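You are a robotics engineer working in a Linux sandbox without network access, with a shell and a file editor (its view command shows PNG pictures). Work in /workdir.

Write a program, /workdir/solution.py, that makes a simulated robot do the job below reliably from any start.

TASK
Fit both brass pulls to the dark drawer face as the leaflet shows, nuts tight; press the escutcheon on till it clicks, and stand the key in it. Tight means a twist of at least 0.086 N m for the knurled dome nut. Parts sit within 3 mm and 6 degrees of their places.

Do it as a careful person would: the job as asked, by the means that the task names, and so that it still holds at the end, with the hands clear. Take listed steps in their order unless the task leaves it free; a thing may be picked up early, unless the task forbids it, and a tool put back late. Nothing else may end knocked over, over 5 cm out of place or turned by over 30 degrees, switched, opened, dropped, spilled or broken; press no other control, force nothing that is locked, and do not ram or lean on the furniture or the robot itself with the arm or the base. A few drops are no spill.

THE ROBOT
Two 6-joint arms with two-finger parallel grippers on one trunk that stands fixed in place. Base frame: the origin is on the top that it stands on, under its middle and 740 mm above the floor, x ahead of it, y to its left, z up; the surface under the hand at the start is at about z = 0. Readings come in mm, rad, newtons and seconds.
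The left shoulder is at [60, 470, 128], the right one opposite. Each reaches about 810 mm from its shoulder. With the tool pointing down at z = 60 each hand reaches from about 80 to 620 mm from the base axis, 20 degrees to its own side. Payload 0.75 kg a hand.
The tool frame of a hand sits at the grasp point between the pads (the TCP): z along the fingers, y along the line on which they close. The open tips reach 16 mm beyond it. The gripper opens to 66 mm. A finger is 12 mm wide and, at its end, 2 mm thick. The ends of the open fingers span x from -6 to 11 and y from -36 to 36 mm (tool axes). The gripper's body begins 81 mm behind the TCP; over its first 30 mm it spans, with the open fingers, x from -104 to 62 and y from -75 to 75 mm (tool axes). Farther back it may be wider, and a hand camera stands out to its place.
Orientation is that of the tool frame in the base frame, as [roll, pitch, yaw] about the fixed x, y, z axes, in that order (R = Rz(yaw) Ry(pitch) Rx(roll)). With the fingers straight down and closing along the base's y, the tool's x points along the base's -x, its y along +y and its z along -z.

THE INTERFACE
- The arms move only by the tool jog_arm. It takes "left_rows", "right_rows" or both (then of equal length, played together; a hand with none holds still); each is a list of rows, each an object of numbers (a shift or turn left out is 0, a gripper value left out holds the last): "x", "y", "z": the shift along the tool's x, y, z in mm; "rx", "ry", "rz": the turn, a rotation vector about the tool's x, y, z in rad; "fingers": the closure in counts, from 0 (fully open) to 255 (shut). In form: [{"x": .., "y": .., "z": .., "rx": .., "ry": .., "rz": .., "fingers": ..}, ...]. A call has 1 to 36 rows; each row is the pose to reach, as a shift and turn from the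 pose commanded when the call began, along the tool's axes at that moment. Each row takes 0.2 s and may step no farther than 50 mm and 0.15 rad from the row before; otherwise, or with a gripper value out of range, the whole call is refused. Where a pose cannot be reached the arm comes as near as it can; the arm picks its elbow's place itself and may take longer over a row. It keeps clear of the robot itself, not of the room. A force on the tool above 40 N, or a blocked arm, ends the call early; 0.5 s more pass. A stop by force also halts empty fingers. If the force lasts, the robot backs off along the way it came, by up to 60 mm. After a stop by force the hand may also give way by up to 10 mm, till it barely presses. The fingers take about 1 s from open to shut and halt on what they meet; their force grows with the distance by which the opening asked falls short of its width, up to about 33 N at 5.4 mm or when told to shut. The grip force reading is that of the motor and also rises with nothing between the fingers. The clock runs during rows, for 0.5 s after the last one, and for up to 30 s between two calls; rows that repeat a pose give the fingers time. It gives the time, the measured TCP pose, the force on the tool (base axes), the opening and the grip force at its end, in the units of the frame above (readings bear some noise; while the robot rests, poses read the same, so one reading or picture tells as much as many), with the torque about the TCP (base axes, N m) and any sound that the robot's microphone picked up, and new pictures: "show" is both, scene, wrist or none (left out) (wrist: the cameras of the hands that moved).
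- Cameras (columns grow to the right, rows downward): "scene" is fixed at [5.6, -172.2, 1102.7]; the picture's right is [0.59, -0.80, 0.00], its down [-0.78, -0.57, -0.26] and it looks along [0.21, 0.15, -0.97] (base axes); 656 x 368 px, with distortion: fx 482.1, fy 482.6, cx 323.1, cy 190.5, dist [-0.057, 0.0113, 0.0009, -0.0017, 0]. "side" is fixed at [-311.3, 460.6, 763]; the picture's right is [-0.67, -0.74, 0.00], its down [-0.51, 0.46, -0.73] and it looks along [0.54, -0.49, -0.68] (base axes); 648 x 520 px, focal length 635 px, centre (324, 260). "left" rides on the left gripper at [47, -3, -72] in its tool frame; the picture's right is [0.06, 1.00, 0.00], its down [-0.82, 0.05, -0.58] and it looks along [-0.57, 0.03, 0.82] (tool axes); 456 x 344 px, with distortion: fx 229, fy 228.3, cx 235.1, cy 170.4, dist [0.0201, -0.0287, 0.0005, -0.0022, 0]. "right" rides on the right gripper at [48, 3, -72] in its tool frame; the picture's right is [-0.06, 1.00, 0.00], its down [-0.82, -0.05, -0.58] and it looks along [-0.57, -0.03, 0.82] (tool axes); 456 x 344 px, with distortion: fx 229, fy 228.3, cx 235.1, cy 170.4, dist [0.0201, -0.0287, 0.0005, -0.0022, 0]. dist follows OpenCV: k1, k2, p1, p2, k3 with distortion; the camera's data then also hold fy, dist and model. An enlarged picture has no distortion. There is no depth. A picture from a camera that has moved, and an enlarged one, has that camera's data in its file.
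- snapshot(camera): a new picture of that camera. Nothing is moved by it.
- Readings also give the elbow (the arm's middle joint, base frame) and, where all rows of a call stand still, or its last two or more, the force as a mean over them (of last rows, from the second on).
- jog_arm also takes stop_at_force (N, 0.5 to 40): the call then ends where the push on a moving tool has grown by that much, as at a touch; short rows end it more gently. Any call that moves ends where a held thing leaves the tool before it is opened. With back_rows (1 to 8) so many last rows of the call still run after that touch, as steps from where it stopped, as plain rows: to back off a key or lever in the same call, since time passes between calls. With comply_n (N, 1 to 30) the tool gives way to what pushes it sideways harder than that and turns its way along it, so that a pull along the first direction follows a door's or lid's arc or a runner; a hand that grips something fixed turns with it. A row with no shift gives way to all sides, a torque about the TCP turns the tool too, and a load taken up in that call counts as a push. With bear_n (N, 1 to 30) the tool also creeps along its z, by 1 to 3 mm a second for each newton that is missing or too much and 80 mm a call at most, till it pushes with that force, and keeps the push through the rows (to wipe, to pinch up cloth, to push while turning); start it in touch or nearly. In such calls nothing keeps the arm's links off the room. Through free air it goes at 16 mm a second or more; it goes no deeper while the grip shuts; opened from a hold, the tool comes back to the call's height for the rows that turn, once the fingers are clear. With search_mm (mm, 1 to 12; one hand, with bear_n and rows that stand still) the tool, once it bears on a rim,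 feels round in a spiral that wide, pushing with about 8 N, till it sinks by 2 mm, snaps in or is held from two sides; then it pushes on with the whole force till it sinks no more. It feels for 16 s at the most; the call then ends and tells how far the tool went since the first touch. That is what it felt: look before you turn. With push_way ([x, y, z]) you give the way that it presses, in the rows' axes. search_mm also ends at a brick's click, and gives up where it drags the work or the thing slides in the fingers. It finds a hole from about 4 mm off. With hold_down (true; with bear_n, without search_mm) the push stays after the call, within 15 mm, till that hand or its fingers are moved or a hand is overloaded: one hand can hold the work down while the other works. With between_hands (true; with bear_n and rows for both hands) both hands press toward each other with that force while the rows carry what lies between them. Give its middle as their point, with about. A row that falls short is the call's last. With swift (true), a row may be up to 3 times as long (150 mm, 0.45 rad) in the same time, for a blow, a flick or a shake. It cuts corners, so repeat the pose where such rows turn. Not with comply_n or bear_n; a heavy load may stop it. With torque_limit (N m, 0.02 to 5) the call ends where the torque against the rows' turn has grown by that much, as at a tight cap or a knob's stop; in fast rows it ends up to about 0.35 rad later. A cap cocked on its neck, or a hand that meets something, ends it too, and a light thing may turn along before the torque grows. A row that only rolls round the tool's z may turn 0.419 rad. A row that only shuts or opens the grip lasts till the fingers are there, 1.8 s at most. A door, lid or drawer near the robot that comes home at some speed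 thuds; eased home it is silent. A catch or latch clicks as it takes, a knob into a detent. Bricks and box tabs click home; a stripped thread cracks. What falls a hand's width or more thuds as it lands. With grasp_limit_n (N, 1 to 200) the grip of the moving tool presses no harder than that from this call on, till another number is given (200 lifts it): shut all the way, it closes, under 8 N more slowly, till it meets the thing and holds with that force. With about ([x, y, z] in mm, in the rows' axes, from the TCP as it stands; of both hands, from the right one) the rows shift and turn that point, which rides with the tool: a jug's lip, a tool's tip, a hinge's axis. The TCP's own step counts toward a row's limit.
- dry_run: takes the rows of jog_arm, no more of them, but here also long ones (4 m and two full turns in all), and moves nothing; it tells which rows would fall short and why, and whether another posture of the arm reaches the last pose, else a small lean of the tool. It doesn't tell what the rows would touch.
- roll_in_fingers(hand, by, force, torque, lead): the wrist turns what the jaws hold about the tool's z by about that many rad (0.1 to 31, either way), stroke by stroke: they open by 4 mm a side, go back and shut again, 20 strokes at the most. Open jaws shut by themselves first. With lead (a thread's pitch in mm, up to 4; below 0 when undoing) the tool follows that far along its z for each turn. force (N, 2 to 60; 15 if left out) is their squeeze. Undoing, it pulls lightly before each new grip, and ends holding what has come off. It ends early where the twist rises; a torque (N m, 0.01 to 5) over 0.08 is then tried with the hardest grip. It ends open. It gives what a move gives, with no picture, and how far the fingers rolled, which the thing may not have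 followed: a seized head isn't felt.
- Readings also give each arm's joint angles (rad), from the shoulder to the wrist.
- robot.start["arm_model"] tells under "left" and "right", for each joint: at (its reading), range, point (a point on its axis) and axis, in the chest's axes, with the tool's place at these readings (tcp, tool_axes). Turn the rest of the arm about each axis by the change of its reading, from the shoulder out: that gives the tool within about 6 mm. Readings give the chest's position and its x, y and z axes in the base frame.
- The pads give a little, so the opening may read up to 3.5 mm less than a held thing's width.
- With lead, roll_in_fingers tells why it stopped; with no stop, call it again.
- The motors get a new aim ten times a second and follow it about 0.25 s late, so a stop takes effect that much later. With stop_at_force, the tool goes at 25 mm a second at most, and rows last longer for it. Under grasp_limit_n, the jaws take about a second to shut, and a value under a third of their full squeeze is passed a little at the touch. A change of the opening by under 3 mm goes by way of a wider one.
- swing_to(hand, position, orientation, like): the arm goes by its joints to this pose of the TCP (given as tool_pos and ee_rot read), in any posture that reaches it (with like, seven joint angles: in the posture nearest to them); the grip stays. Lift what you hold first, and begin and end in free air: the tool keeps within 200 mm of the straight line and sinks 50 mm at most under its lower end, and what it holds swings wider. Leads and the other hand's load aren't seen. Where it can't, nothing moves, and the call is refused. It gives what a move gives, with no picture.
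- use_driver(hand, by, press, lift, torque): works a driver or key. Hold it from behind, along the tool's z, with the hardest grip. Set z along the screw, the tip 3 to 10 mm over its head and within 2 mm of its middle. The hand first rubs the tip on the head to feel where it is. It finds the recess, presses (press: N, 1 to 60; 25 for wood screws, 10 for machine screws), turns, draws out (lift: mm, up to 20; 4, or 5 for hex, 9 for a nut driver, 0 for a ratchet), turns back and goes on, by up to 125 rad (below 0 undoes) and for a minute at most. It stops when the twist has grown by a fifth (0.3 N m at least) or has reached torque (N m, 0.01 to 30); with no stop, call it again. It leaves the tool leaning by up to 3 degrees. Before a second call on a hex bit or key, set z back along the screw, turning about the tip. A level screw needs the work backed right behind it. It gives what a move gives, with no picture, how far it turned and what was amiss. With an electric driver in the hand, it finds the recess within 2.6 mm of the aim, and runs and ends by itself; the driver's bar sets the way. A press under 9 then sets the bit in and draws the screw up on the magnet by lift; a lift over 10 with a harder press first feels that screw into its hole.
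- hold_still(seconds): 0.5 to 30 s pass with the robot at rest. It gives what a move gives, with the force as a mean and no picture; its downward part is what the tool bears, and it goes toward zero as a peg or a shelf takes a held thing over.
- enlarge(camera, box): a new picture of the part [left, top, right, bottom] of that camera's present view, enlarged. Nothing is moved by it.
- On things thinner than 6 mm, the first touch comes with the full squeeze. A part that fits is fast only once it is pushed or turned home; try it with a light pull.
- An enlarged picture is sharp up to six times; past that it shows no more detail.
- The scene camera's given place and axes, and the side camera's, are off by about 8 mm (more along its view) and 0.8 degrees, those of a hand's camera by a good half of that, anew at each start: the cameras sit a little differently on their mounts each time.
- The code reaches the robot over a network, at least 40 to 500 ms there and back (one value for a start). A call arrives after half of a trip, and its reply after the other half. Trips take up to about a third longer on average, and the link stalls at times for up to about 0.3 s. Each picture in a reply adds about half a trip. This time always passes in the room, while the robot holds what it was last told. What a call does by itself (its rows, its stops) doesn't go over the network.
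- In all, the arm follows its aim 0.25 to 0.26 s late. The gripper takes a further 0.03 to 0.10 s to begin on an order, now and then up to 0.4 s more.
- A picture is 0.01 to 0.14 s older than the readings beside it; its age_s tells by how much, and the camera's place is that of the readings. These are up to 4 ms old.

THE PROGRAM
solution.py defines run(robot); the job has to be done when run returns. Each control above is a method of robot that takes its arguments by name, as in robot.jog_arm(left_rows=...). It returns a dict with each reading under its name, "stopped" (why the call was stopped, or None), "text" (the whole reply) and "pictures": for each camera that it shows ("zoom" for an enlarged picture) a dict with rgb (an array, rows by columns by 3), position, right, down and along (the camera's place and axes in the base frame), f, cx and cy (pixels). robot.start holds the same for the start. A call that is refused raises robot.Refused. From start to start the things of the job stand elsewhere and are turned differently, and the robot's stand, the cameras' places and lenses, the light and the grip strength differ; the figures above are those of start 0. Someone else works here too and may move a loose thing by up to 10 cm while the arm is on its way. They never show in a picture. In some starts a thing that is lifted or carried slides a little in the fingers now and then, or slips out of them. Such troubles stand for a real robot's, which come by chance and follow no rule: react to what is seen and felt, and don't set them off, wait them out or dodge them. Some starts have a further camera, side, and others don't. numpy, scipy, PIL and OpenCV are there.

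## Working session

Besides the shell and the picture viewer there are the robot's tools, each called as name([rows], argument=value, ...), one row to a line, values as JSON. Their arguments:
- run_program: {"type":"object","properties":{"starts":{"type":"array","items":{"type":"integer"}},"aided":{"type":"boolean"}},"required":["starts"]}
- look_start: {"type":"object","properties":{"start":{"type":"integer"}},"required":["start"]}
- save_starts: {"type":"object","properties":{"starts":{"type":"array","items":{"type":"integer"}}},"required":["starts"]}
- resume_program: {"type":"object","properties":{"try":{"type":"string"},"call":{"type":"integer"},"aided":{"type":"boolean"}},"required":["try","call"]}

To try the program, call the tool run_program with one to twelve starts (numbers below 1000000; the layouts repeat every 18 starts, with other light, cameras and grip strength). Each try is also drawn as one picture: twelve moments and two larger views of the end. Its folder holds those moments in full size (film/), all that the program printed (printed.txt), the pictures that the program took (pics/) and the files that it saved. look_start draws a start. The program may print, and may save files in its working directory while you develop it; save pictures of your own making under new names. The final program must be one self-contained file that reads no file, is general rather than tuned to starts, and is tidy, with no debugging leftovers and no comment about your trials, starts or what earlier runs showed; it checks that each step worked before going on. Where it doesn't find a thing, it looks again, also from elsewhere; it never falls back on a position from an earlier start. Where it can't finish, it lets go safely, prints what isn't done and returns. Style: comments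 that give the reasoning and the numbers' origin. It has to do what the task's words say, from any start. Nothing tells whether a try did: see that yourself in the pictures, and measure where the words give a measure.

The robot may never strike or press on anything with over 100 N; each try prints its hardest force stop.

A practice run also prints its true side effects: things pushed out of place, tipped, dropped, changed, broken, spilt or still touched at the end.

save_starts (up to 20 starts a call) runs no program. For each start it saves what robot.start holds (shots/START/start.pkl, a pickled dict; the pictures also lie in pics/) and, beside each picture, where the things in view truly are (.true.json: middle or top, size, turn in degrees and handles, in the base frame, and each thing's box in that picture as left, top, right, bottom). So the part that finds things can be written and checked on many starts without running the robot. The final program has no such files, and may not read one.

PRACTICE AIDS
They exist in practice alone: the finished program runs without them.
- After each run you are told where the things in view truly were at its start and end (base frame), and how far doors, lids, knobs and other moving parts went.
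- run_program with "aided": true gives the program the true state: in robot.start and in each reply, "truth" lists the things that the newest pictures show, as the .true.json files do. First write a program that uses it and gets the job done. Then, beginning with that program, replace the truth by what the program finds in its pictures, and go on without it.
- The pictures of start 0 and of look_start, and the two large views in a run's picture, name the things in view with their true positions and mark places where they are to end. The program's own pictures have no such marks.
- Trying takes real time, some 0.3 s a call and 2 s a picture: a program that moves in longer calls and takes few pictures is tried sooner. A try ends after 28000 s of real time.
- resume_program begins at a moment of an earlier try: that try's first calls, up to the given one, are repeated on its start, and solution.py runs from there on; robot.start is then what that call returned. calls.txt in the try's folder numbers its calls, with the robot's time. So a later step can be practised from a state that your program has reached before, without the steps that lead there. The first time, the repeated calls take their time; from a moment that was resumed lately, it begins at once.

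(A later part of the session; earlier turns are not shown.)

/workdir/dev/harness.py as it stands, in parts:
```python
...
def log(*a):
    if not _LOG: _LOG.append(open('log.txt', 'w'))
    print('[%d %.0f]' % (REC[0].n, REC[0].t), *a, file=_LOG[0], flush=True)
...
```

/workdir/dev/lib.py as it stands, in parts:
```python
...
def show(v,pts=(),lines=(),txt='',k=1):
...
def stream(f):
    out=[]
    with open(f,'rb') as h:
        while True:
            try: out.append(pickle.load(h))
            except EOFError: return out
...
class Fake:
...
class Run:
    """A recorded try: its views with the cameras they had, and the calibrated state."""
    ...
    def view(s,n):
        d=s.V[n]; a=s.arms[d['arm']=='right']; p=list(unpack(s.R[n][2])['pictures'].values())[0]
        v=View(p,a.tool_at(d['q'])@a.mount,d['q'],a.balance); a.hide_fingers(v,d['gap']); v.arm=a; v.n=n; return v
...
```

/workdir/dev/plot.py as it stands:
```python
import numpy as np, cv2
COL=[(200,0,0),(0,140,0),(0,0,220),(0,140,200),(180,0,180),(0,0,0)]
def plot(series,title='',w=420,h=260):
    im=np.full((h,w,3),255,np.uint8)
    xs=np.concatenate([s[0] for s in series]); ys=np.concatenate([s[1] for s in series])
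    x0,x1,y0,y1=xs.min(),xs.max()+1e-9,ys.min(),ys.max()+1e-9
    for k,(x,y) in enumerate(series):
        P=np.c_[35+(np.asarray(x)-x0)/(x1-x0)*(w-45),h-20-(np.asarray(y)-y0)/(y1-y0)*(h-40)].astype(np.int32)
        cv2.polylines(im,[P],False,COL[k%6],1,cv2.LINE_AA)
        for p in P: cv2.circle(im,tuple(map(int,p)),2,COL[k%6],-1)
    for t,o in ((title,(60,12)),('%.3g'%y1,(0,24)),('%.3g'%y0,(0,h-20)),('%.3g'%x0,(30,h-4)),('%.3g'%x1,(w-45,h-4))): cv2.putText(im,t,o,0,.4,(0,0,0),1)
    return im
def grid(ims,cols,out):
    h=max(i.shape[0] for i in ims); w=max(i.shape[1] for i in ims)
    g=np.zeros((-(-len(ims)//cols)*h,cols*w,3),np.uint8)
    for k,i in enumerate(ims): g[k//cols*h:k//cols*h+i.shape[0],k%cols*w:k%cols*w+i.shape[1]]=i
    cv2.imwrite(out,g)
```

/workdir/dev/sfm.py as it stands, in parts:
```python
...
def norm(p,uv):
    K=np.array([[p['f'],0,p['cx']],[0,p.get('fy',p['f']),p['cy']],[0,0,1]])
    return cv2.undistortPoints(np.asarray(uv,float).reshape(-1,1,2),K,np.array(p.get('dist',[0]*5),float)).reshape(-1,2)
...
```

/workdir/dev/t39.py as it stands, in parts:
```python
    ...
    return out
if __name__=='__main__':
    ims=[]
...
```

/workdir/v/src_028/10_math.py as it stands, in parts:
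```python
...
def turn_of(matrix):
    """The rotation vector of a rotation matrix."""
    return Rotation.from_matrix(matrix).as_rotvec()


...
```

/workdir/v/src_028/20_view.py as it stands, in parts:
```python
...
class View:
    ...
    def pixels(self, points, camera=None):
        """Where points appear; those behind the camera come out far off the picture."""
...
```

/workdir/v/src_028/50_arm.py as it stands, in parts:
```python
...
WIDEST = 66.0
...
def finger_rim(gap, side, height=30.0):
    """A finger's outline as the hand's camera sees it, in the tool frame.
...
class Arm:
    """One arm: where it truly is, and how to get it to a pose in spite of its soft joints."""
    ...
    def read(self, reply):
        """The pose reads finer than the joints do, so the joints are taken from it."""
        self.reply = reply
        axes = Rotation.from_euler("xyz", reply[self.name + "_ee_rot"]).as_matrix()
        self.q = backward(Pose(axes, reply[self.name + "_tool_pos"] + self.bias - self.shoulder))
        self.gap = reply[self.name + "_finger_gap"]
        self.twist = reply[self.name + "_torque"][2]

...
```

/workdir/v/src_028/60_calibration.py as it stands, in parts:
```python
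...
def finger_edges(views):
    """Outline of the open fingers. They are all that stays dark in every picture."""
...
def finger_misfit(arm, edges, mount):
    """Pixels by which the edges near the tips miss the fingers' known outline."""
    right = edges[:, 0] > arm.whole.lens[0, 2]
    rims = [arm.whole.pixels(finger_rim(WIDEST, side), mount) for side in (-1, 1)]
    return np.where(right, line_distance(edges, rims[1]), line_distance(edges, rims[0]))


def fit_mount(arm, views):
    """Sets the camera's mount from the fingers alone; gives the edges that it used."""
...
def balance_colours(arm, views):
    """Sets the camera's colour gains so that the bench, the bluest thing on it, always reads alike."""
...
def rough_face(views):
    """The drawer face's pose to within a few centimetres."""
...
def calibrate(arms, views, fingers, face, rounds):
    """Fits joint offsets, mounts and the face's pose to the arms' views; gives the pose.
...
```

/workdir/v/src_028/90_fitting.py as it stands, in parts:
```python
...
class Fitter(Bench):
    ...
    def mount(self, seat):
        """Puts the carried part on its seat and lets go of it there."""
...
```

```bash
cd /workdir; cat > dev/u10.py <<'E'
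# flat picks: depth reached, force, outcome
import re,glob,sys,numpy as np
rows=[]
for pat in sys.argv[1:]:
  for f in sorted(glob.glob('/workdir/runs/%s_start*/log.txt'%pat)):
    L=open(f).read().splitlines(); cur=None
    for l in L:
        m=re.search(r'PICK (\w+) (\w+) \[(.*?)\] y(\S+) t(\d+) tool t(\S+)',l)
        if m: cur=dict(run=f.split('/')[-2][-2:],n=l.split()[0][1:],kind=m[1],arm=m[2],p=np.array(m[3].split(),float),t=int(m[5]),tt=int(m[6]),sinks=[],left=None); continue
        if not cur: continue
        m=re.search(r'sink (\S+) \[(.*?)\] \[(.*?)\]',l)
        if m: cur['sinks'].append((float(m[1]),float(m[2].split()[2]),int(m[3].split()[2])))
        m=re.search(r'shut (\S+)',l)
        if m and 'TROUBLE' not in l: cur['gap']=float(m[1])
        if 'TROUBLE' in l or ' held [' in l:
            cur['out']='ok' if ' held [' in l else l.split('TROUBLE')[1][:40]; rows.append(cur); cur=None
for r in sorted(rows,key=lambda r:(r['kind'],r['p'][2]>7,r['sinks'][-1][2] if r['sinks'] else 0)):
    if r['kind'] in('backplate','bail','escutcheon') and r['sinks']:
        sh=np.array([60,470 if r['arm']=='left' else -470]); rad=np.linalg.norm(r['p'][:2]-sh)
        print(r['run'],r['n'].rjust(4),r['kind'][:4],r['arm'][0],'r%3.0f z%4.1f t%2d/%2d'%(rad,r['p'][2],r['t'],r['tt']),' '.join('%.0f>%.1f:%d'%s for s in r['sinks'][-2:]).ljust(26),r.get('gap'),r['out'][:30])
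E
python dev/u10.py 025 028
```

```text
66  208 back l r364 z-0.2 t 2/ 2 10>2.8:2 5>-2.3:0          0.0  the fingers shut to 0.0 mm, w
66  189 back l r365 z-0.1 t 1/ 1 10>4.3:2 6>-2.0:1          0.2  the fingers shut to 0.2 mm, w
66  229 back l r366 z-0.6 t 1/ 1 10>3.8:1 6>-2.4:2          49.0 ok
45  237 back r r481 z 0.0 t 0/ 0 17>0.5:2 3>0.5:4           49.0 ok
46  160 back r r424 z 0.0 t 0/ 0 13>0.9:0 3>0.7:4           49.1 ok
54  164 back r r486 z 0.0 t 0/ 0 16>0.2:4                   48.8 ok
59  145 back r r561 z-0.3 t 1/14 14>0.8:4                   24.7 ok
65  159 back r r455 z 0.0 t 0/ 0 15>0.8:5 3>0.9:4           49.1 ok
68  166 back r r492 z 0.0 t 0/ 0 16>0.4:4                   49.2 ok
77  182 back r r502 z 0.0 t 0/ 0 16>0.7:4                   48.9 ok
39  161 back r r458 z 0.0 t 0/ 0 15>0.6:6 3>0.7:5           49.0 ok
40  157 back r r507 z 0.0 t 0/ 0 16>0.4:5                   49.1 ok
41  180 back r r504 z 0.0 t 0/ 0 15>0.2:5                   49.4 ok
42  165 back r r490 z 0.0 t 0/ 0 15>0.7:5                   49.0 ok
44  162 back r r478 z 0.0 t 0/ 0 16>0.4:5                   49.1 ok
62  160 back r r440 z 0.0 t 0/ 0 14>1.8:3 4>-0.0:5          49.0 ok
84  157 back l r463 z 0.0 t 0/ 0 14>0.7:5                   49.0 ok
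41  129 back l r417 z 0.0 t 0/ 0 13>-0.2:4 2>-0.2:6         49.2 ok
52  238 back l r334 z-0.0 t 1/ 1 9>5.4:2 7>0.3:6            48.9 ok
52  290 back r r423 z 0.0 t 0/ 0 13>0.8:1 3>0.6:6           49.2 ok
53  168 back r r452 z 0.2 t 1/ 1 15>1.4:5 4>1.4:6           48.7 ok
77  130 back l r427 z 0.0 t 0/ 0 14>0.8:4 3>0.7:6           49.3 ok
49  143 back l r430 z 0.0 t 0/ 0 14>0.5:7                   48.9 ok
49  198 back r r393 z-0.4 t 1/ 0 11>4.8:2 7>-0.2:7          49.0 ok
51  162 back r r435 z 0.0 t 0/ 0 14>0.9:5 3>0.9:7           48.9 ok
61  160 back r r403 z 0.0 t 0/ 0 12>1.4:0 3>0.7:7           49.0 ok
51  146 back l r287 z19.6 t 2/ 2 6>-1.3:2 -1>-1.1:-5        49.0 ok
68  146 back l r222 z18.7 t 1/ 1 4>-0.2:1 -0>-0.1:-2        49.0 ok
40  110 back l r216 z18.9 t 1/ 1 4>-0.3:2 -0>-0.1:-1        48.8 ok
59  209 back l r185 z19.0 t 2/ 2 3>-0.1:0 -0>-0.1:-1        49.1 ok
84  107 back l r293 z18.9 t 1/ 1 7>5.7:2 6>-1.0:-1          48.9 ok
38  144 back l r174 z19.4 t 2/ 2 3>2.3:1 2>0.1:0            49.1 ok
54  147 back l r367 z19.2 t 0/ 0 10>3.1:2 3>-1.4:0          49.2 ok
66  121 back l r293 z18.9 t 2/ 2 7>2.2:1 2>-2.9:0           49.1 ok
37  112 back l r310 z18.5 t 2/ 2 8>4.5:2 4>-0.1:1           48.9 ok
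39  118 back l r309 z20.1 t 1/ 1 8>5.3:2 5>-0.2:1           49.0 ok
40  142 back l r293 z18.7 t 2/ 2 7>5.9:1 6>0.0:1            49.1 ok
41  162 back l r184 z18.9 t 2/ 2 3>1.5:1 2>-0.3:1           49.5 ok
42  147 back l r209 z19.3 t 1/ 1 4>1.2:1 1>-1.1:1           49.2 ok
44  113 back l r227 z18.6 t 1/ 1 4>3.2:1 3>-1.0:1           48.8 ok
45  270 back l r249 z18.5 t 1/ 1 5>1.2:1 1>-0.0:1           49.2 ok
46  143 back l r225 z18.9 t 0/ 0 4>2.2:1 2>-1.3:1           49.3 ok
52  209 back l r147 z19.1 t 1/29 3>0.2:2 0>-0.4:1           25.2 ok
53  112 back l r205 z19.3 t 2/ 2 4>2.5:2 2>0.1:1            49.0 ok
54  117 back l r279 z19.3 t 1/ 1 6>0.8:3 1>0.4:1            48.7 ok
59  259 back r r508 z20.1 t25/25 13>-0.3:1                  48.9 ok
61  114 back l r279 z18.9 t 1/ 1 6>5.8:2 6>-0.9:1           49.0 ok
68  118 back l r303 z19.0 t 2/ 2 7>3.9:1 4>-0.4:1           49.1 ok
37  136 back l r218 z18.8 t 2/ 2 4>2.4:2 2>-0.9:2           48.9 ok
42  110 back l r290 z19.0 t 1/ 1 7>6.4:2 6>-0.4:2           49.1 ok
51  112 back l r207 z19.1 t 1/ 1 4>0.1:1 0>-0.1:2           48.9 ok
52  368 back l r531 z35.8 t 2/ 2 17>0.4:2                   49.2 ok
62  113 back l r228 z19.3 t 2/ 1 4>3.3:1 3>-0.9:2           49.1 ok
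65  110 back l r218 z18.9 t 1/ 1 4>3.6:2 4>-0.6:2           49.3 ok
65  140 back l r308 z18.3 t 1/ 1 7>1.3:2 1>1.2:2            49.0 ok
77  162 back l r184 z19.2 t 1/ 1 3>1.3:2 1>1.2:2            48.9 ok
38  110 back l r242 z19.0 t 1/ 1 5>0.9:2 1>0.5:3            49.0 ok
46  118 back l r303 z18.9 t 0/ 0 7>6.4:2 6>0.3:3            48.9 ok
66  156 back l r212 z18.7 t23/20 4>-1.9:1 2>-3.0:4          25.4 ok
62  143 back l r331 z15.9 t17/14 8>3.1:2 7>0.4:5            45.5 ok
49  123 back l r330 z15.6 t17/14 8>-0.2:4 3>-0.3:6          45.2 ok
44  145 back l r330 z15.5 t17/14 8>0.2:9 4>0.2:10           45.6 ok
53  144 back l r293 z18.5 t22/26 6>2.4:3 6>0.5:10           25.4 ok
61  143 back l r365 z18.9 t24/21 10>1.1:1 5>1.2:10          44.9 ok
84  139 back l r212 z19.0 t22/20 4>0.2:5 4>0.2:10           45.0 ok
52  271 back l r245 z18.4 t23/20 5>0.5:8 5>0.4:11           45.3 ok
77  113 back l r278 z17.0 t19/16 6>1.4:1 5>0.4:11           45.3 ok
41  113 back l r278 z17.1 t20/17 6>1.2:2 5>0.6:13           45.4 ok
45  218 back l r168 z18.8 t 0/12 3>0.1:0 3>-0.2:14          43.8 ok
49  168 back l r241 z18.2 t22/19 5>1.1:2 5>0.5:14           25.5 ok
39  142 back l r240 z19.4 t22/20 5>0.6:8 5>0.6:15           45.4 ok
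59  113 back l r279 z17.2 t20/17 6>0.9:6 5>0.7:16           44.2 ok
66  587 bail l r324 z 3.0 t 3/ 2 8>-2.6:3 -0>-2.2:-4        6.9 ok
66  427 bail l r190 z 6.6 t10/10 3>1.0:1 1>0.0:0            0.2  the fingers shut to 0.2 mm, w
66  529 bail l r521 z 2.5 t 3/ 3 16>-4.2:0                  4.2 ok
54  510 bail r r458 z 4.0 t 0/ 0 17>-0.8:2 1>-1.0:1         7.0 ok
66  490 bail l r168 z 3.0 t 3/ 3 4>0.7:1 3>-2.6:1           6.5 ok
66  509 bail l r525 z 4.0 t 0/ 0 16>1.5:1                   0.4  the fingers shut to 0.4 mm, w
40  249 bail r r494 z 4.0 t 0/ 0 16>-0.2:2                  7.0 ok
41  259 bail r r474 z 4.0 t 0/ 0 16>-0.8:2                  7.0 ok
46  228 bail r r532 z 3.1 t 2/ 2 15>-0.4:2                  6.7 ok
65  270 bail r r575 z 2.1 t 3/ 3 16>0.0:2                   6.9 ok
68  307 bail l r459 z 4.0 t 0/ 0 15>-0.8:2                  7.0 ok
39  261 bail r r481 z 4.0 t 0/ 0 17>-0.6:3 1>-0.6:3         6.7 ok
44  227 bail r r552 z 2.1 t 3/ 3 15>-0.5:3                  7.1 ok
51  228 bail r r556 z 2.6 t 2/ 2 16>-0.1:3                  6.7 ok
59  323 bail r r487 z 4.0 t 0/ 0 16>-0.5:3                  7.0 ok
61  218 bail r r522 z 2.4 t 3/ 3 15>-0.8:3                  7.1 ok
66  551 bail l r379 z 4.0 t 0/ 0 13>2.4:2 4>-2.0:3          6.6 ok
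37  198 bail l r233 z 2.6 t 3/ 3 3>-0.6:0 2>-0.9:4          6.9 ok
38  245 bail r r496 z 2.5 t 2/ 2 16>-0.1:4                  6.7 ok
59  307 bail l r324 z 3.3 t 1/ 1 6>1.1:2 3>-0.8:4           6.9 ok
62  223 bail r r554 z 2.5 t 3/ 3 17>-0.4:4                  6.5 ok
68  356 bail r r475 z 4.0 t 0/ 0 16>-1.0:4                  6.9 ok
77  264 bail r r476 z 4.0 t 0/ 0 16>-0.5:3 2>-0.5:4         7.0 ok
39  210 bail l r420 z 4.0 t 0/ 0 14>-0.3:5 2>-0.3:5         7.1 ok
41  243 bail l r323 z 3.0 t 3/ 3 6>0.2:1 2>-1.1:5           7.2 ok
49  381 bail r r477 z 4.0 t 0/ 0 15>-1.2:5                  7.0 ok
62  196 bail l r317 z 3.0 t 2/ 2 6>1.5:2 4>-0.9:5           7.0 ok
77  330 bail r r425 z 1.9 t 4/ 4 13>1.7:2 4>-0.7:5          6.9 ok
52  516 bail r r419 z 2.3 t 3/ 3 16>-0.6:4 2>-0.6:6         7.2 ok
53  226 bail l r486 z 2.9 t 3/ 3 17>-0.7:6                  6.9 ok
53  256 bail r r549 z 2.9 t 3/ 3 17>-0.2:6                  6.8 ok
65  236 bail l r298 z 2.5 t 3/ 3 8>3.3:1 6>-0.5:6           7.0 ok
42  223 bail l r225 z 3.0 t 3/ 3 3>-0.7:1 2>-0.8:7          6.8 ok
52  485 bail l r168 z 2.0 t 3/ 3 3>-0.8:1 2>-1.0:7          3.6 ok
77  248 bail l r324 z 2.8 t 2/ 2 6>-0.5:3 2>-0.5:7          6.9 ok
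38  217 bail l r360 z 2.6 t 3/ 3 12>0.1:2 2>-0.0:8          7.0 ok
44  198 bail l r318 z 2.4 t 2/ 2 6>-0.9:4 1>-0.9:8          7.3 ok
49  330 bail l r426 z 2.3 t 2/ 2 14>-0.1:4 2>-0.1:8         7.1 ok
39  245 bail l r294 z 1.9 t 4/ 4 5>2.3:2 5>-0.4:9           7.0 ok
84  231 bail l r326 z 3.1 t 3/ 3 8>3.9:2 6>-0.6:9           6.9 ok
49  306 bail l r174 z 1.6 t 4/15 3>0.4:0 3>-0.2:10          4.3 ok
40  188 bail l r159 z 2.8 t 3/ 3 3>-0.9:11 2>-0.9:11        7.1 ok
54  493 bail l r303 z 2.2 t 3/ 3 7>-0.5:8 2>-0.5:11         7.0 ok
54  234 bail l r160 z 2.0 t 3/11 3>4.6:2 3>4.2:12           None  the fingers land on something
54  334 bail l r158 z 2.1 t 4/11 3>5.2:2 3>4.2:12           None  the fingers land on something
45  301 bail l r179 z 2.6 t 3/ 3 3>-0.2:1 2>-0.3:13         7.1 ok
51  192 bail l r181 z 2.4 t 2/ 2 4>0.4:3 3>0.3:13           6.7 ok
52  424 bail l r168 z 2.0 t 5/ 5 3>5.1:8 3>5.1:14           None  the fingers land on something
54  436 bail l r155 z 1.8 t 3/ 3 3>8.4:3 3>7.3:14           0.0  the fingers shut to 0.0 mm, w
46  192 bail l r207 z 3.3 t 2/ 2 3>0.6:2 3>-0.5:15          7.1 ok
49  259 bail l r175 z 2.3 t 4/18 3>4.4:2 3>4.0:15           None  the fingers land on something
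54  459 bail l r153 z 1.7 t 2/ 2 3>0.5:9 3>0.3:16           7.0 ok
54  254 bail l r158 z 1.9 t 3/ 3 3>7.3:8 3>7.3:18           None  the fingers land on something
54  414 bail l r156 z 1.9 t 3/15 3>3.9:9 3>3.6:20           0.3  the fingers shut to 0.3 mm, w
66  453 bail l r171 z 3.4 t 3/ 3 3>2.6:16 3>2.6:20          0.0  the fingers shut to 0.0 mm, w
53  204 bail l r396 z19.7 t19/ 8 11>-0.0:1 -0>0.0:-3        7.0 ok
66  403 bail l r189 z 8.2 t10/10 3>0.4:1 0>-0.9:-1          0.0  the fingers shut to 0.0 mm, w
66  265 bail l r197 z16.8 t16/16 3>1.5:0 2>-1.0:0           0.0  the left arm stopped: stopped
66  380 bail l r195 z15.6 t20/10 4>1.8:2 2>-0.4:0           0.0  the fingers shut to 0.0 mm, w
37  170 bail l r353 z 8.4 t 9/ 9 9>3.1:2 3>0.9:1            6.9 ok
40  231 bail l r368 z12.2 t26/26 11>1.3:1 1>0.3:1           7.0 ok
42  194 bail l r321 z20.4 t 6/ 6 9>2.5:0 2>-0.9:1           7.1 ok
45  331 bail l r248 z 7.6 t25/25 4>0.9:1 1>0.9:1            7.0 ok
84  192 bail l r198 z17.9 t16/16 3>2.7:2 3>0.6:1            6.8 ok
39  193 bail l r386 z15.1 t16/16 12>0.6:1 1>0.5:2           6.4 ok
84  305 bail l r537 z40.5 t 0/ 0 14>-1.4:2                  7.0 ok
49  365 bail l r378 z11.2 t 3/ 3 12>3.5:2 6>-0.4:3          7.1 ok
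52  398 bail l r320 z15.7 t10/10 7>6.2:1 6>-0.4:3           7.1 ok
84  381 bail l r536 z41.3 t 2/ 2 17>-0.2:3                  6.5 ok
61  185 bail l r210 z 8.6 t 9/ 9 5>-0.1:0 2>-1.0:6          7.1 ok
68  340 bail l r366 z10.6 t 4/ 4 12>3.4:5 6>1.3:6           6.8 ok
59  282 bail l r366 z11.9 t18/18 4>2.0:4 4>1.9:7            6.8 ok
65  211 bail l r345 z14.8 t16/ 2 3>2.3:4 4>2.2:8            3.0 ok
41  215 bail l r365 z11.4 t18/18 3>2.3:5 4>2.2:9            7.2 ok
77  212 bail l r366 z11.5 t17/17 3>2.6:6 4>2.5:9            6.8 ok
38  184 bail l r304 z12.2 t 2/ 2 9>0.5:0 3>-0.7:10          6.8 ok
68  286 bail l r186 z 8.5 t 8/ 4 3>-0.9:6 1>-1.0:12         6.8 ok
66 1364 escu l r500 z 0.2 t 0/ 0 17>-2.0:1                  36.4 ok
84 1100 escu l r485 z 0.0 t 0/ 0 17>-0.2:1                  36.3 ok
51  918 escu l r489 z 0.0 t 0/ 0 18>0.7:2 3>0.4:2           36.7 ok
66 1339 escu l r484 z 0.0 t 0/ 0 16>-0.3:2                  0.1  the fingers shut to 0.1 mm, w
45  974 escu l r482 z 0.0 t 0/ 0 16>-0.1:3                  36.6 ok
37  819 escu l r482 z 0.0 t 0/ 0 16>0.0:4                   36.3 ok
42  945 escu l r481 z 0.0 t 0/ 0 16>-0.0:4                  36.2 ok
65 1106 escu l r494 z 0.0 t 0/ 0 16>-0.6:4                  36.6 ok
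52 1268 escu l r462 z 0.0 t 0/ 0 16>-0.1:6 2>-0.1:6         36.9 ok
38 1062 escu r r362 z19.7 t 2/ 2 10>6.9:1 7>1.3:-1          36.5 ok
39  944 escu r r361 z18.7 t22/22 9>8.1:2 8>1.2:1            36.4 ok
42  930 escu r r436 z41.0 t 9/ 6 14>2.3:1 5>-2.3:1          44.8 ok
45  957 escu r r294 z 9.9 t 1/ 1 6>1.8:2 4>-0.2:1           36.4 ok
59 1052 escu r r343 z19.7 t 2/ 2 9>7.8:1 8>0.1:1            36.3 ok
61  895 escu r r329 z19.6 t 2/ 2 8>6.0:0 6>0.2:1            36.7 ok
37  803 escu r r435 z19.8 t 2/ 2 14>0.3:1 0>0.3:2           36.4 ok
53  892 escu r r301 z20.3 t 2/ 2 7>3.8:3 4>1.3:2            36.1 ok
77 1121 escu r r343 z20.3 t 1/ 1 8>6.5:3 6>-0.6:2           36.6 ok
44  841 escu r r296 z 9.7 t 2/ 1 6>1.0:2 3>0.2:3            36.4 ok
52 1186 escu r r359 z 9.4 t 2/ 2 10>7.3:2 10>0.1:3          36.6  the right arm stopped: stoppe
52 1252 escu r r360 z 9.1 t 1/ 1 10>6.4:0 8>-0.3:3          44.6 ok
84 1082 escu r r401 z 9.9 t 1/ 1 12>3.4:1 6>-0.1:3          36.5 ok
42  869 escu r r351 z 9.6 t 2/ 2 9>1.1:3 3>0.1:4            36.6 ok
51  900 escu r r301 z 9.0 t 1/ 1 7>0.3:3 2>0.3:4            44.6 ok
62  887 escu r r299 z 9.6 t 1/ 1 6>3.6:1 6>-0.0:4           36.4 ok
68 1035 escu r r318 z 9.2 t 1/ 1 7>2.7:1 5>0.2:4            36.4 ok
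65 1089 escu r r343 z 9.7 t 1/ 1 8>0.9:2 3>0.1:5            45.0 ok
46  912 escu r r314 z 9.5 t 1/ 1 7>3.6:2 6>-0.0:6           36.4 ok
66 1322 escu r r405 z 9.9 t 1/ 1 12>3.7:2 6>0.2:6           36.7 ok
40  932 escu r r338 z 9.5 t 2/ 2 8>0.7:2 3>0.6:7            36.5 ok
49 1048 escu r r300 z 9.4 t 2/ 2 6>2.8:2 5>0.3:8            36.3 ok
54 1137 escu r r250 z10.1 t 2/ 2 5>0.5:1 3>0.3:11           36.3 ok
65 1072 escu r r343 z 9.7 t 2/ 2 9>7.8:2 9>7.1:13           None  the fingers land on something
```

```bash
cd /workdir; cat > dev/t51.py <<'E'
from lib import *
for pat in sys.argv[1:]:
  for f in sorted(glob.glob('/workdir/runs/%s_start*/data.pkl'%pat)):
    st=[d for d in stream(f) if d['tag']=='state']
    if not st: continue
    s=''
    for (o,r,R,p,b,bias,l,g) in st[0]['arms']:
        s+=' | m%s r%s b%s'%(np.array2string(p,precision=1,floatmode='fixed'),np.array2string(turn_of(R@g.T)*57.3,precision=1,floatmode='fixed'),np.array2string(r[1][2:],precision=1,floatmode='fixed'))
    print(f.split('/')[-2][-2:],s)
E
python dev/t51.py 025 028; cat src/20_view.py | sed -n 1,210p
```

```text
37  | m[ 44.3  -6.5 -66.7] r[ 0.4  0.7 -0.5] b[128.1] | m[ 40.3   4.5 -67.5] r[ 0.2  0.6 -0.2] b[127.8]
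38  | m[ 43.8  -0.5 -66.3] r[ 0.2  0.1 -0.1] b[128.5] | m[ 49.9   3.2 -72.1] r[-0.2  0.2  0.5] b[127.5]
39  | m[ 39.5  -2.7 -59.6] r[0.2 0.0 0.1] b[127.8] | m[ 50.0   3.7 -74.8] r[-0.2  1.0  0.1] b[127.4]
40  | m[ 54.3  -5.1 -75.8] r[-0.2  0.2 -0.4] b[128.3] | m[ 47.1  -2.4 -71.1] r[-0.3 -0.3  0.1] b[128.2]
41  | m[ 42.9  -3.2 -67.4] r[ 0.0 -0.2  0.1] b[128.2] | m[ 52.5   5.8 -72.4] r[0.4 0.2 0.4] b[125.7]
42  | m[ 46.9  -0.0 -76.3] r[-0.2 -0.1 -0.1] b[128.5] | m[ 50.2   1.1 -72.7] r[ 0.5 -0.3  0.3] b[127.4]
44  | m[ 50.2  -5.8 -76.9] r[-0.8  0.2 -0.3] b[126.9] | m[ 48.0   4.8 -69.6] r[0.3 0.0 0.4] b[128.0]
45  | m[ 47.5   0.0 -66.8] r[ 0.6  0.4 -0.1] b[128.4] | m[ 51.0   2.4 -78.1] r[ 0.2  0.1 -0.0] b[125.5]
46  | m[ 51.6  -2.8 -81.3] r[ 0.3 -0.1 -0.4] b[128.8] | m[ 40.5   2.0 -70.8] r[ 0.1  0.0 -0.0] b[127.7]
49  | m[ 48.4  -3.0 -73.3] r[ 0.2  0.3 -0.0] b[128.1] | m[ 44.1   4.1 -73.2] r[-0.2  0.4  0.2] b[126.2]
51  | m[ 49.8  -3.5 -74.8] r[ 0.1 -0.4  0.2] b[128.1] | m[ 42.8   7.0 -73.6] r[-0.4  0.4 -0.1] b[128.1]
52  | m[ 46.8   1.3 -68.8] r[ 0.2 -0.2 -0.2] b[128.2] | m[ 47.0   1.2 -73.5] r[ 0.0  0.5 -0.1] b[127.4]
53  | m[ 45.7  -0.9 -71.2] r[ 0.2  0.7 -0.1] b[129.2] | m[ 42.7  -0.9 -72.2] r[-0.4  0.6  0.6] b[128.4]
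54  | m[ 49.8   3.6 -77.0] r[-0.3  0.1 -0.3] b[128.9] | m[ 53.4   0.9 -72.5] r[0.2 0.3 0.5] b[127.0]
59  | m[ 48.8  -3.7 -71.4] r[0.1 0.1 0.1] b[128.9] | m[ 50.0   6.9 -70.4] r[-0.4  0.2 -0.1] b[125.4]
61  | m[ 42.4  -3.2 -66.0] r[0.4 0.3 0.2] b[129.1] | m[ 46.2   5.8 -74.7] r[-0.2  0.2 -0.3] b[126.4]
62  | m[ 45.2  -1.9 -62.8] r[ 0.4 -0.0 -0.1] b[128.2] | m[ 49.2  -0.8 -76.6] r[-0.4 -0.1  0.5] b[127.5]
65  | m[ 51.6  -2.8 -77.7] r[ 0.3 -0.1  0.2] b[128.8] | m[ 46.0   3.3 -76.1] r[0.3 0.6 0.3] b[127.7]
66  | m[ 52.3  -4.2 -86.4] r[ 0.0 -0.0 -0.2] b[126.9] | m[ 43.5   2.9 -66.8] r[-0.0  0.4 -0.2] b[127.6]
68  | m[ 50.6   2.8 -73.0] r[-0.4 -0.1  0.1] b[129.0] | m[ 51.2  -2.2 -69.6] r[-0.1  0.4 -0.3] b[127.6]
77  | m[ 45.6  -4.7 -76.7] r[-0.0 -0.1  0.4] b[129.1] | m[ 42.4   1.0 -70.5] r[-0.3  0.5 -0.4] b[126.3]
84  | m[ 36.5  -6.1 -61.6] r[-0.2  0.5 -0.4] b[129.1] | m[ 51.7   3.5 -73.2] r[-0.4  0.5 -0.5] b[126.4]


# ---------------------------------------------------------------- pictures

class View:
    """One picture: its lens, its colours sorted by material, and where it was taken."""

    def __init__(self, picture, camera, joints=None, balance=(1, 1, 1)):
        self.camera, self.joints, self.balance = camera, joints, balance
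        self.rgb = picture["rgb"]
        self.size = np.array(self.rgb.shape[1::-1])
        # The given centre counts from the picture's corner, pixels from their middles.
        self.lens = np.array([[picture["f"], 0, picture["cx"] - 0.5],
                              [0, picture.get("fy", picture["f"]), picture["cy"] - 0.5],
                              [0, 0, 1]])
        self.dist = np.array(picture.get("dist", np.zeros(5)), float)
        self.zoom = picture["f"] / 229
        self.hidden = np.zeros(self.rgb.shape[:2], bool)      # behind the fingers
        self.outlines = {}

    # -- materials

    def channels(self):
        """Red, green and blue without the camera's colour cast, and a scale for their differences."""
        r, g, b = cv2.split(cv2.GaussianBlur(np.float32(self.rgb), (0, 0), 0.8) * np.float32(self.balance))
        return r, g, b, np.maximum(np.maximum(r, g), b) + 15

    def yellowness(self):
        """It reads about 0.4 on brass, 0.22 on bare wood, 0.18 on the drawer face."""
        r, g, b, scale = self.channels()
        return (np.minimum(r, g) - b) / scale

    def warmth(self):
        """Red over blue reads -0.15 on the bench, 0 on paper and steel, 0.3 on the trays."""
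        r, _, b, scale = self.channels()
        return (r - b) / scale

    @cached_property
    def hues(self):
        return np.stack([self.warmth(), self.yellowness()], -1)

    @cached_property
    def light(self):
        return sum(self.channels()[:3]) / 3

    @cached_property
    def brass(self):
        yellow = self.yellowness()
        # Highlights on brass wash out, but nothing else is both so bright and warm.
        core = (yellow > 0.3) | ((self.channels()[1] > 205) & (yellow > 0.08))
        # Colours blur, so the rim of brass lies halfway between it and what is beside it.
        beside = cv2.erode(yellow, np.ones((9, 9)))
        return core | (grown(core, 3) & (yellow > (beside + 0.42) / 2))

    @cached_property
    def faint_brass(self):
        """Brass in a wide picture, where a wire is too thin to show its full colour."""
        yellow = self.yellowness()
        stands_out = cv2.morphologyEx(yellow, cv2.MORPH_TOPHAT, np.ones((11, 11)))
        return self.brass | ((stands_out > 0.2) & (yellow > 0.1))

    @cached_property
    def red(self):
        """Red over green reads about 0.38 on the drawer face, 0.17 on brass and trays."""
        r, g, b, scale = self.channels()
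        return ((r - g) / scale > 0.28) & (g - b > 0.08 * r) & (r > 40)

    @cached_property
    def bench(self):
        return (self.warmth() < -0.07) & (self.channels()[2] > 60)

    @cached_property
    def brown(self):
        return (self.warmth() > 0.17) & ~self.red & ~self.brass

    @cached_property
    def grey(self):
        return np.abs(self.warmth() - 0.04) < 0.11

    @cached_property
    def steel(self):
        """Grey, less the thin grey seams where the bench's blue blurs into brown."""
        return opened(self.grey, 1 + 2 * int(min(self.zoom, 2)))

    @cached_property
    def dim(self):
        """Steel, and also where it mirrors the ground: in its hue, but half as bright."""
        ground = cv2.morphologyEx(self.light, cv2.MORPH_CLOSE, np.ones((2 * int(10 * self.zoom) + 1,) * 2))
        return self.steel | (self.light < 0.78 * ground)

    def mask(self, metal):
        return getattr(self, metal)

    # -- places and edges

    def pixels(self, points, camera=None):
        """Where points appear; those behind the camera come out far off the picture."""
        camera = camera or self.camera
        local = (np.asarray(points, float) - camera.p) @ camera.R
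        depth = np.maximum(local[..., 2], 1e-3)
        x, y = local[..., 0] / depth, local[..., 1] / depth
        k1, k2, p1, p2 = self.dist[:4]
        rr = np.minimum(x * x + y * y, 2.0)       # the lens model ends at the corners
        gain = 1 + k1 * rr + k2 * rr * rr
        u = x * gain + 2 * p1 * x * y + p2 * (rr + 2 * x * x)
        v = y * gain + p1 * (rr + 2 * y * y) + 2 * p2 * x * y
        found = np.stack([u, v], -1) * self.lens[[0, 1], [0, 1]] + self.lens[:2, 2]
        return np.where(local[..., 2:] > 5, np.clip(found, -1e4, 1e4), -1e4)

    def local_rays(self, pixels):
        """Unit rays through pixels, in the camera's axes."""
        if len(pixels) == 0:
            return np.zeros((0, 3))
        flat = cv2.undistortPoints(np.asarray(pixels, float).reshape(-1, 1, 2),
                                   self.lens, self.dist).reshape(-1, 2)
        return unit(np.c_[flat, np.ones(len(flat))])

    def rays(self, pixels):
        return self.local_rays(pixels) @ self.camera.R.T

    def ground(self, pixels, height):
        """Where the rays through pixels come down to that height."""
        rays = self.rays(pixels)
        reach = (height - self.camera.p[2]) / np.minimum(rays[:, 2], -1e-3)
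        return self.camera.p + rays * reach[:, None]

    def sample(self, image, pixels):
        """The image's values at pixels, and whether each is in plain view."""
        pixels = np.asarray(pixels)
        column, row = np.moveaxis(np.clip(np.rint(pixels), 0, self.size - 1).astype(int), -1, 0)
        inside = ((pixels > 1) & (pixels < self.size - 2)).all(-1)
        return image[row, column], inside & ~self.hidden[row, column]

    def sharpen(self, points, normals, reach=3, image=None):
        """Slides points along their normals to where the colour changes fastest.

        Gives the new points, to a fraction of a pixel, and which of them are in
        plain view and on a real edge."""
        if len(points) == 0:
            return points, np.zeros(0, bool)
        image = np.float32(self.rgb) if image is None else image
        steps = np.arange(-reach - 0.5, reach + 1.01, 0.5)
        lines = (points[:, None] + steps[:, None] * normals[:, None]).astype(np.float32)
        profile = cv2.remap(image, lines, None, cv2.INTER_LINEAR).reshape(len(points), len(steps), -1)
        change = unit(profile[:, -2:].mean(1) - profile[:, :2].mean(1))
        slope = np.einsum("nkc,nc->nk", profile[:, 2:] - profile[:, :-2], change)
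        peak = np.clip(slope.argmax(1), 1, slope.shape[1] - 2)
        near = np.abs(np.arange(slope.shape[1]) - peak[:, None]) <= 3
        weight = np.maximum(slope - 0.4 * slope.max(1, keepdims=True), 0) * near
        shift = (weight * steps[1:-1]).sum(1) / np.maximum(weight.sum(1), 1e-6)
        plain = self.sample(self.hidden, lines[:, [0, -1]])[1].all(1)
        return points + shift[:, None] * normals, plain & (slope.max(1) > 3)

    def outline(self, mask, reach=3, image=None):
        """The picture's edges along a mask's rim; colour alone is blurred over two pixels."""
        mask = mask.astype(np.uint8)
        loops = [c[:, 0] for c in cv2.findContours(mask, cv2.RETR_LIST, cv2.CHAIN_APPROX_NONE)[0]
                 if len(c) >= 12]
        if not loops:
            return np.zeros((0, 2))
        points = thinned(np.concatenate(loops), 3000)
        down, right = np.gradient(cv2.GaussianBlur(mask.astype(np.float32), (0, 0), 1.5))
        normals = -unit(np.c_[right[points[:, 1], points[:, 0]], down[points[:, 1], points[:, 0]]])
        points, good = self.sharpen(points, normals, reach, image)
        return points[good]

    def edges(self, metal):
        if metal not in self.outlines:
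            self.outlines[metal] = self.outline(closed(self.mask(metal), 3 if self.zoom < 3 else 5),
                                                2 if self.zoom < 1.5 else 3)
        return self.outlines[metal]


def opened(mask, size):
    return cv2.morphologyEx(mask.astype(np.uint8), cv2.MORPH_OPEN, np.ones((size, size))) > 0


def closed(mask, size):
    return cv2.morphologyEx(mask.astype(np.uint8), cv2.MORPH_CLOSE, np.ones((size, size))) > 0


def grown(mask, pixels):
    disc = cv2.getStructuringElement(cv2.MORPH_ELLIPSE, (2 * int(pixels) + 1,) * 2)
    return cv2.dilate(mask.astype(np.uint8), disc) > 0


def patches(mask, least):
    """The mask's connected patches of at least so many pixels, as (column, row) lists."""
    count, labels, stats, _ = cv2.connectedComponentsWithStats(mask.astype(np.uint8))
    return [np.argwhere(labels == n)[:, ::-1] for n in range(1, count)
            if stats[n, cv2.CC_STAT_AREA] >= least]


def thinned(items, most):
    """At most so many of the items, evenly spread."""
    return items[np.linspace(0, len(items) - 1, min(most, len(items))).astype(int)]


def line_distance(points, corners):
    """Distance of plane points from a chain of corners; positive on the chain's left."""
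    start, along = corners[:-1], np.diff(corners, axis=0)
    offset = points[:, None] - start
    part = np.clip((offset * along).sum(-1) / np.maximum((along ** 2).sum(-1), 1e-12), 0, 1)
    gap = np.linalg.norm(offset - part[..., None] * along, axis=-1)
    side = along[:, 0] * offset[..., 1] - along[:, 1] * offset[..., 0]
    nearest = np.arange(len(points)), gap.argmin(1)
    return gap[nearest] * np.sign(side[nearest])
```

```bash
cd /workdir; cat > dev/t52.py <<'E'
from lib import *
ims=[]
for item in sys.argv[1:]:
    name,side=item.split(':'); r=Run(name); a=r.arms[side=='r']
    V=[r.view(k) for k in r.V if k<=r.learned_at and r.V[k]['arm']==a.name][:8]
    print(name,side,[r.V[v.n]['gap'] for v in V], a.whole.lens[[0,1,0,1],[0,1,2,2]],a.whole.dist)
    light=np.max([v.light for v in V],axis=0); e=finger_edges(V)
    final=a.mount; a.mount=Arm(Fake(r.start),a.name,[]).mount
    e=fit_mount(a,V); print(' fingers alone',a.mount.p,len(e),'final',final.p)
    for m in (a.mount,final):
        d=finger_misfit(a,e,m); print('  misfit med %.2f  inl %.2f'%(np.median(np.abs(d)),np.mean(np.abs(d)<0.6)))
    v=copy.copy(V[0]); v.rgb=np.dstack([np.clip(light*1.3,0,255)]*3); v.hidden=v.hidden*False
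    rims=[a.whole.pixels(finger_rim(WIDEST,s),final) for s in(-1,1)]
    im=show(v,[e],rims,item,k=4); c=np.mean([rims[0][1],rims[1][1]],0)*4
    ims.append(im[int(c[1])-160:int(c[1])+260,int(c[0])-560:int(c[0])+560])
grid(ims,1,'v/o.png')
E
python dev/t52.py 028_start66:l 028_start84:l
```

```text
028_start66 l [66.0, 66.0, 66.0, 66.0, 66.0, 66.0, 66.0, 66.0] [229.  228.3 234.6 169.9] [ 0.02 -0.03  0.   -0.    0.  ]
 fingers alone [ 51.01  -4.3  -82.42] 252 final [ 52.31  -4.22 -86.38]
  misfit med 0.07  inl 1.00
  misfit med 1.56  inl 0.46
028_start84 l [66.0, 66.0, 66.0, 66.0, 66.0, 66.0, 66.0, 66.0] [229.  228.3 234.6 169.9] [ 0.02 -0.03  0.   -0.    0.  ]
 fingers alone [ 36.87  -5.91 -61.33] 207 final [ 36.52  -6.09 -61.64]
  misfit med 0.12  inl 0.96
  misfit med 0.17  inl 0.99
```

```bash
cd /workdir; grep -n "def robust_fit" -A32 src/10_math.py; cat > dev/t53.py <<'E'
# replay the calibration
from lib import *
def replay(name,verbose=True):
    r=Run(name); arms=[Arm(Fake(r.start),h,[]) for h in('left','right')]; r.arms_final=r.arms; r.arms=arms
    ks=[k for k in r.V if k<=r.learned_at]
    views={a:[] for a in arms}; survey={a:[] for a in arms}; seq=[]
    for k in ks:
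        a=arms[r.V[k]['arm']=='right']
        if not seq or seq[-1][0] is not a: seq.append((a,[]))
        seq[-1][1].append(k)
    # left survey, right survey + study, left study
    L,R=arms; n=len(seq[0][1]); kr=seq[1][1]; z=[i for i,k in enumerate(kr) if len(r.V[k]['args'])]; cut=z[0]-1 if z else len(kr)
    def pairs(ks):
        out=[]
        for a,b in zip(ks[::2],ks[1::2]):
            if len(r.V[b]['args'])==2 and r.V[b]['args'][1]==130 and not len(r.V[a]['args']): out+=[a,b]
            else: break
        return out
    survey={L:[r.view(k) for k in seq[0][1]],R:[r.view(k) for k in kr[:cut]]}
    fingers={a:fit_mount(a,survey[a]) for a in arms}
    for a in arms: balance_colours(a,survey[a])
    def tell(w,m=None):
        if verbose: print(' ',w,m and '%.2f'%m,*['| %s f%.2f b%s o%s'%(a.mount.p.round(1),np.median(np.abs(finger_misfit(a,fingers[a],a.mount))),(a.base.p-a.shoulder).round(1),(a.offsets*57.3).round(1)) for a in arms])
    tell('fingers'); alone=[a.mount.p.copy() for a in arms]
    face,m=calibrate(arms,survey,fingers,rough_face(sum(survey.values(),[])),[None]); tell('rough',m)
    views={R:survey[R]+[r.view(k) for k in pairs(kr[cut:])],L:survey[L]+[r.view(k) for k in pairs(seq[2][1])]}
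    face,m=calibrate(arms,views,fingers,face,[None,6,4,3,2]); tell('final',m)
    return r,arms,views,fingers,face,m,alone
if __name__=='__main__':
    for name in sys.argv[1:]: print(name); replay(name)
E
python dev/t53.py 028_start66 028_start84
```

```text
122:def robust_fit(misfit, start, spread, scales, centre=None):
123-    """Gauss-Newton fit that gives stray measurements little say (Cauchy weights).
124-
125-    misfit(x) gives one number per measurement; spread is how far each unknown is
126-    expected to lie from centre; scales lists, round by round, the misfit that
127-    still counts as good. Returns the unknowns and the last misfits."""
128-    x = np.array(start, float)
129-    spread = np.asarray(spread, float)
130-    centre = x.copy() if centre is None else centre
131-    for scale in scales:
132-        r = misfit(x)
133-        steps = np.minimum(spread * 0.01, 0.05)
134-        slope = np.array([(misfit(x + step * e) - r) / step
135-                          for step, e in zip(steps, np.eye(len(x)))]).T
136-        # Neighbouring outline points share their errors; ten count as one.
137-        weight = 0.1 / (scale ** 2 + r ** 2)
138-        normal = slope.T @ (slope * weight[:, None]) + np.diag(spread ** -2)
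139-        x -= np.linalg.solve(normal, slope.T @ (weight * r) + (x - centre) / spread ** 2)
140-    return x, misfit(x)
028_start66
  fingers None | [ 51.   -4.3 -82.4] f0.07 b[0. 0. 0.] o[0. 0. 0. 0. 0. 0.] | [ 43.5   3.2 -66.8] f0.08 b[0. 0. 0.] o[0. 0. 0. 0. 0. 0.]
  rough 0.25 | [ 51.   -3.9 -82.6] f0.09 b[ 0.2 -2.8  0.8] o[-0.3 -0.7  0.6 -0.6  2.9  3.2] | [ 43.4   3.1 -66.9] f0.08 b[0.5 2.6 0.5] o[ 0.   0.3 -0.6  1.8  1.4  2.4]
  final 0.16 | [ 52.3  -4.2 -86.4] f1.56 b[-3.6  3.8 -1. ] o[ 1.7 -0.   0.1 -1.4  2.4  4.8] | [ 43.5   2.9 -66.8] f0.07 b[12.3  0.  -0.3] o[ 0.8  0.1 -0.3  1.9  1.1  2.9]
028_start84
  fingers None | [ 36.9  -5.9 -61.3] f0.12 b[0. 0. 0.] o[0. 0. 0. 0. 0. 0.] | [ 51.8   4.5 -72.8] f0.05 b[0. 0. 0.] o[0. 0. 0. 0. 0. 0.]
  rough 0.25 | [ 36.9  -5.5 -61.4] f0.17 b[ 0.3 -1.7  0.6] o[ 0.1 -0.6  0.7 -1.1  2.9  3.4] | [ 51.8   4.4 -72.9] f0.09 b[0.5 1.3 0.4] o[-0.   0.2 -0.4  2.   1.5  2.4]
  final 0.16 | [ 36.5  -6.1 -61.6] f0.17 b[-3.5  4.4  1.1] o[ 1.5 -0.   0.1 -1.5  2.3  4.8] | [ 51.7   3.5 -73.2] f0.07 b[ 9.3 -0.7 -1.6] o[ 0.7 -0.  -0.2  1.8  1.2  3.1]
```

```bash
cd /workdir; cat > dev/t54.py <<'E'
import t53,lib
from lib import *
_rf=lib.robust_fit
def rf(misfit,x,spread,scales,centre=None):
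    if len(x)<20: return _rf(misfit,x,spread,scales,centre)
    for s in scales:
        x,m=_rf(misfit,x,spread,[s],centre); print('   scale %.2f n %d med %.2f'%(s,len(m),np.median(np.abs(m))),'L',x[9:12].round(1),(x[12:15]*57.3).round(2),x[15:18].round(1),'R',x[26:29].round(1),(x[29:32]*57.3).round(2),x[32:35].round(1))
    print(); return x,m
lib.robust_fit=rf
t53.replay(sys.argv[1])
E
python dev/t54.py 028_start66
```

```text
  fingers None | [ 51.   -4.3 -82.4] f0.07 b[0. 0. 0.] o[0. 0. 0. 0. 0. 0.] | [ 43.5   3.2 -66.8] f0.08 b[0. 0. 0.] o[0. 0. 0. 0. 0. 0.]
   scale 20.00 n 1072 med 0.74 L [ 0.1  0.1 -0.2] [-0.02  0.06  0.1 ] [-0.2 -0.4  0.3] R [ 0.   0.  -0.1] [-0.04  0.01  0.07] [0.4 0.3 0.1]
   scale 12.00 n 1072 med 0.43 L [ 0.   0.1 -0.4] [-0.04  0.09  0.15] [-0.2 -0.8  0.4] R [ 0.   0.  -0.1] [-0.07  0.03  0.11] [0.6 0.7 0.2]
   scale 8.00 n 1072 med 0.44 L [-0.   0.2 -0.4] [-0.03  0.11  0.17] [-0.  -1.2  0.5] R [-0.   0.  -0.1] [-0.09  0.04  0.12] [0.6 1.  0.2]
   scale 5.00 n 1072 med 0.38 L [-0.   0.2 -0.4] [0.   0.1  0.17] [ 0.1 -1.7  0.6] R [-0.   0.  -0.1] [-0.09  0.04  0.11] [0.5 1.5 0.3]
   scale 3.00 n 1072 med 0.31 L [-0.   0.3 -0.2] [0.07 0.06 0.14] [ 0.1 -2.3  0.7] R [-0.  -0.  -0.1] [-0.07  0.04  0.07] [0.6 2.1 0.5]
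   scale 2.00 n 1072 med 0.25 L [ 0.   0.4 -0.1] [0.13 0.01 0.12] [ 0.2 -2.8  0.8] R [-0.  -0.1 -0.1] [-0.08  0.05  0.02] [0.5 2.6 0.5]

  rough 0.25 | [ 51.   -3.9 -82.6] f0.09 b[ 0.2 -2.8  0.8] o[-0.3 -0.7  0.6 -0.6  2.9  3.2] | [ 43.4   3.1 -66.9] f0.08 b[0.5 2.6 0.5] o[ 0.   0.3 -0.6  1.8  1.4  2.4]
   scale 20.00 n 2152 med 1.05 L [ 0.2  0.1 -0.4] [0.08 0.09 0.21] [0.2 0.2 0.4] R [ 0.   0.1 -0.1] [-0.01 -0.03  0.12] [-0.4 -0.1  0.1]
   scale 12.00 n 2152 med 0.85 L [ 0.2  0.2 -0.7] [0.1  0.09 0.24] [ 0.3 -0.   0.6] R [ 0.1  0.1 -0.1] [-0.02 -0.05  0.14] [-0.5  0.1  0.2]
   scale 8.00 n 2152 med 0.69 L [ 0.4  0.3 -1. ] [0.13 0.05 0.23] [ 0.4 -0.2  0.8] R [ 0.2  0.1 -0.2] [-0.03 -0.09  0.15] [-0.5  0.2  0.3]
   scale 5.00 n 2152 med 0.63 L [ 0.5  0.4 -1.3] [0.16 0.01 0.2 ] [ 0.5 -0.2  1.2] R [ 0.2  0.1 -0.2] [-0.04 -0.13  0.13] [-0.4  0.3  0.4]
   scale 3.00 n 2152 med 0.60 L [ 0.5  0.5 -1.5] [ 0.2  -0.01  0.16] [0.5 0.  1.9] R [ 0.3  0.  -0.1] [-0.06 -0.16  0.06] [-0.3  0.2  0.6]
   scale 2.00 n 2152 med 0.55 L [ 0.5  0.4 -1.5] [0.21 0.02 0.12] [0.4 0.2 2.6] R [ 0.3 -0.1 -0.1] [-0.08 -0.16  0.  ] [-0.4 -0.2  0.8]

   scale 3.00 n 6115 med 0.33 L [ 0.4  0.4 -1.9] [0.2  0.16 0.15] [-1.   2.6  0.7] R [-0.1 -0.   0.1] [-0.05 -0.01  0.05] [ 2.  -0.6 -0.2]
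   scale 1.50 n 6115 med 0.27 L [ 0.5  0.2 -2.3] [0.15 0.17 0.04] [-2.   3.   0.6] R [-0.  -0.1  0.1] [-0.06 -0.02 -0.03] [ 3.9 -0.9 -0.6]
   scale 0.75 n 6115 med 0.23 L [ 0.7 -0.1 -2.8] [ 0.11  0.13 -0.04] [-2.4  2.9  0.3] R [ 0.  -0.2  0.1] [-0.07 -0.02 -0.07] [ 5.5 -1.2 -0.7]

   scale 2.00 n 6151 med 0.23 L [ 0.7  0.1 -2.6] [0.14 0.15 0.05] [-2.1  2.9  0.4] R [ 0.  -0.   0.1] [-0.05 -0.03  0.01] [ 5.9 -1.  -0.3]
   scale 1.00 n 6151 med 0.21 L [ 0.8 -0.1 -2.9] [ 0.1   0.12 -0.04] [-2.4  3.1  0.2] R [ 0.  -0.1  0.1] [-0.06 -0.03 -0.04] [ 7.  -1.  -0.6]
   scale 0.50 n 6151 med 0.19 L [ 1.  -0.2 -3.4] [ 0.08  0.07 -0.08] [-2.6  3.  -0.3] R [ 0.  -0.2  0.1] [-0.07 -0.03 -0.07] [ 7.9 -1.  -0.5]

   scale 1.50 n 6120 med 0.20 L [ 0.9 -0.1 -3. ] [ 0.1   0.1  -0.01] [-2.5  3.2 -0.1] R [ 0.  -0.   0.1] [-0.05 -0.04 -0.  ] [ 8.5 -0.7 -0.2]
   scale 0.75 n 6120 med 0.18 L [ 1.  -0.2 -3.3] [ 0.07  0.07 -0.07] [-2.6  3.5 -0.3] R [ 0.  -0.1  0. ] [-0.06 -0.04 -0.04] [ 9.7 -0.4 -0.3]
   scale 0.38 n 6120 med 0.17 L [ 1.2 -0.2 -3.6] [ 0.06  0.04 -0.09] [-2.8  3.5 -0.7] R [ 0.  -0.1  0. ] [-0.06 -0.03 -0.06] [10.4 -0.4 -0.3]

   scale 1.00 n 6097 med 0.17 L [ 1.1 -0.2 -3.4] [ 0.07  0.06 -0.07] [-3.1  3.6 -0.5] R [ 0.  -0.1  0. ] [-0.05 -0.04 -0.03] [11.1 -0.2 -0.2]
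   scale 0.50 n 6097 med 0.16 L [ 1.2 -0.3 -3.6] [ 0.06  0.03 -0.09] [-3.4  3.8 -0.7] R [ 0.  -0.1  0. ] [-0.06 -0.04 -0.06] [11.8  0.  -0.3]
   scale 0.25 n 6097 med 0.16 L [ 1.3 -0.3 -3.8] [ 0.06  0.01 -0.1 ] [-3.6  3.8 -1. ] R [ 0.  -0.2  0. ] [-0.06 -0.04 -0.07] [12.3  0.  -0.3]

  final 0.16 | [ 52.3  -4.2 -86.4] f1.56 b[-3.6  3.8 -1. ] o[ 1.7 -0.   0.1 -1.4  2.4  4.8] | [ 43.5   2.9 -66.8] f0.07 b[12.3  0.  -0.3] o[ 0.8  0.1 -0.3  1.9  1.1  2.9]
```

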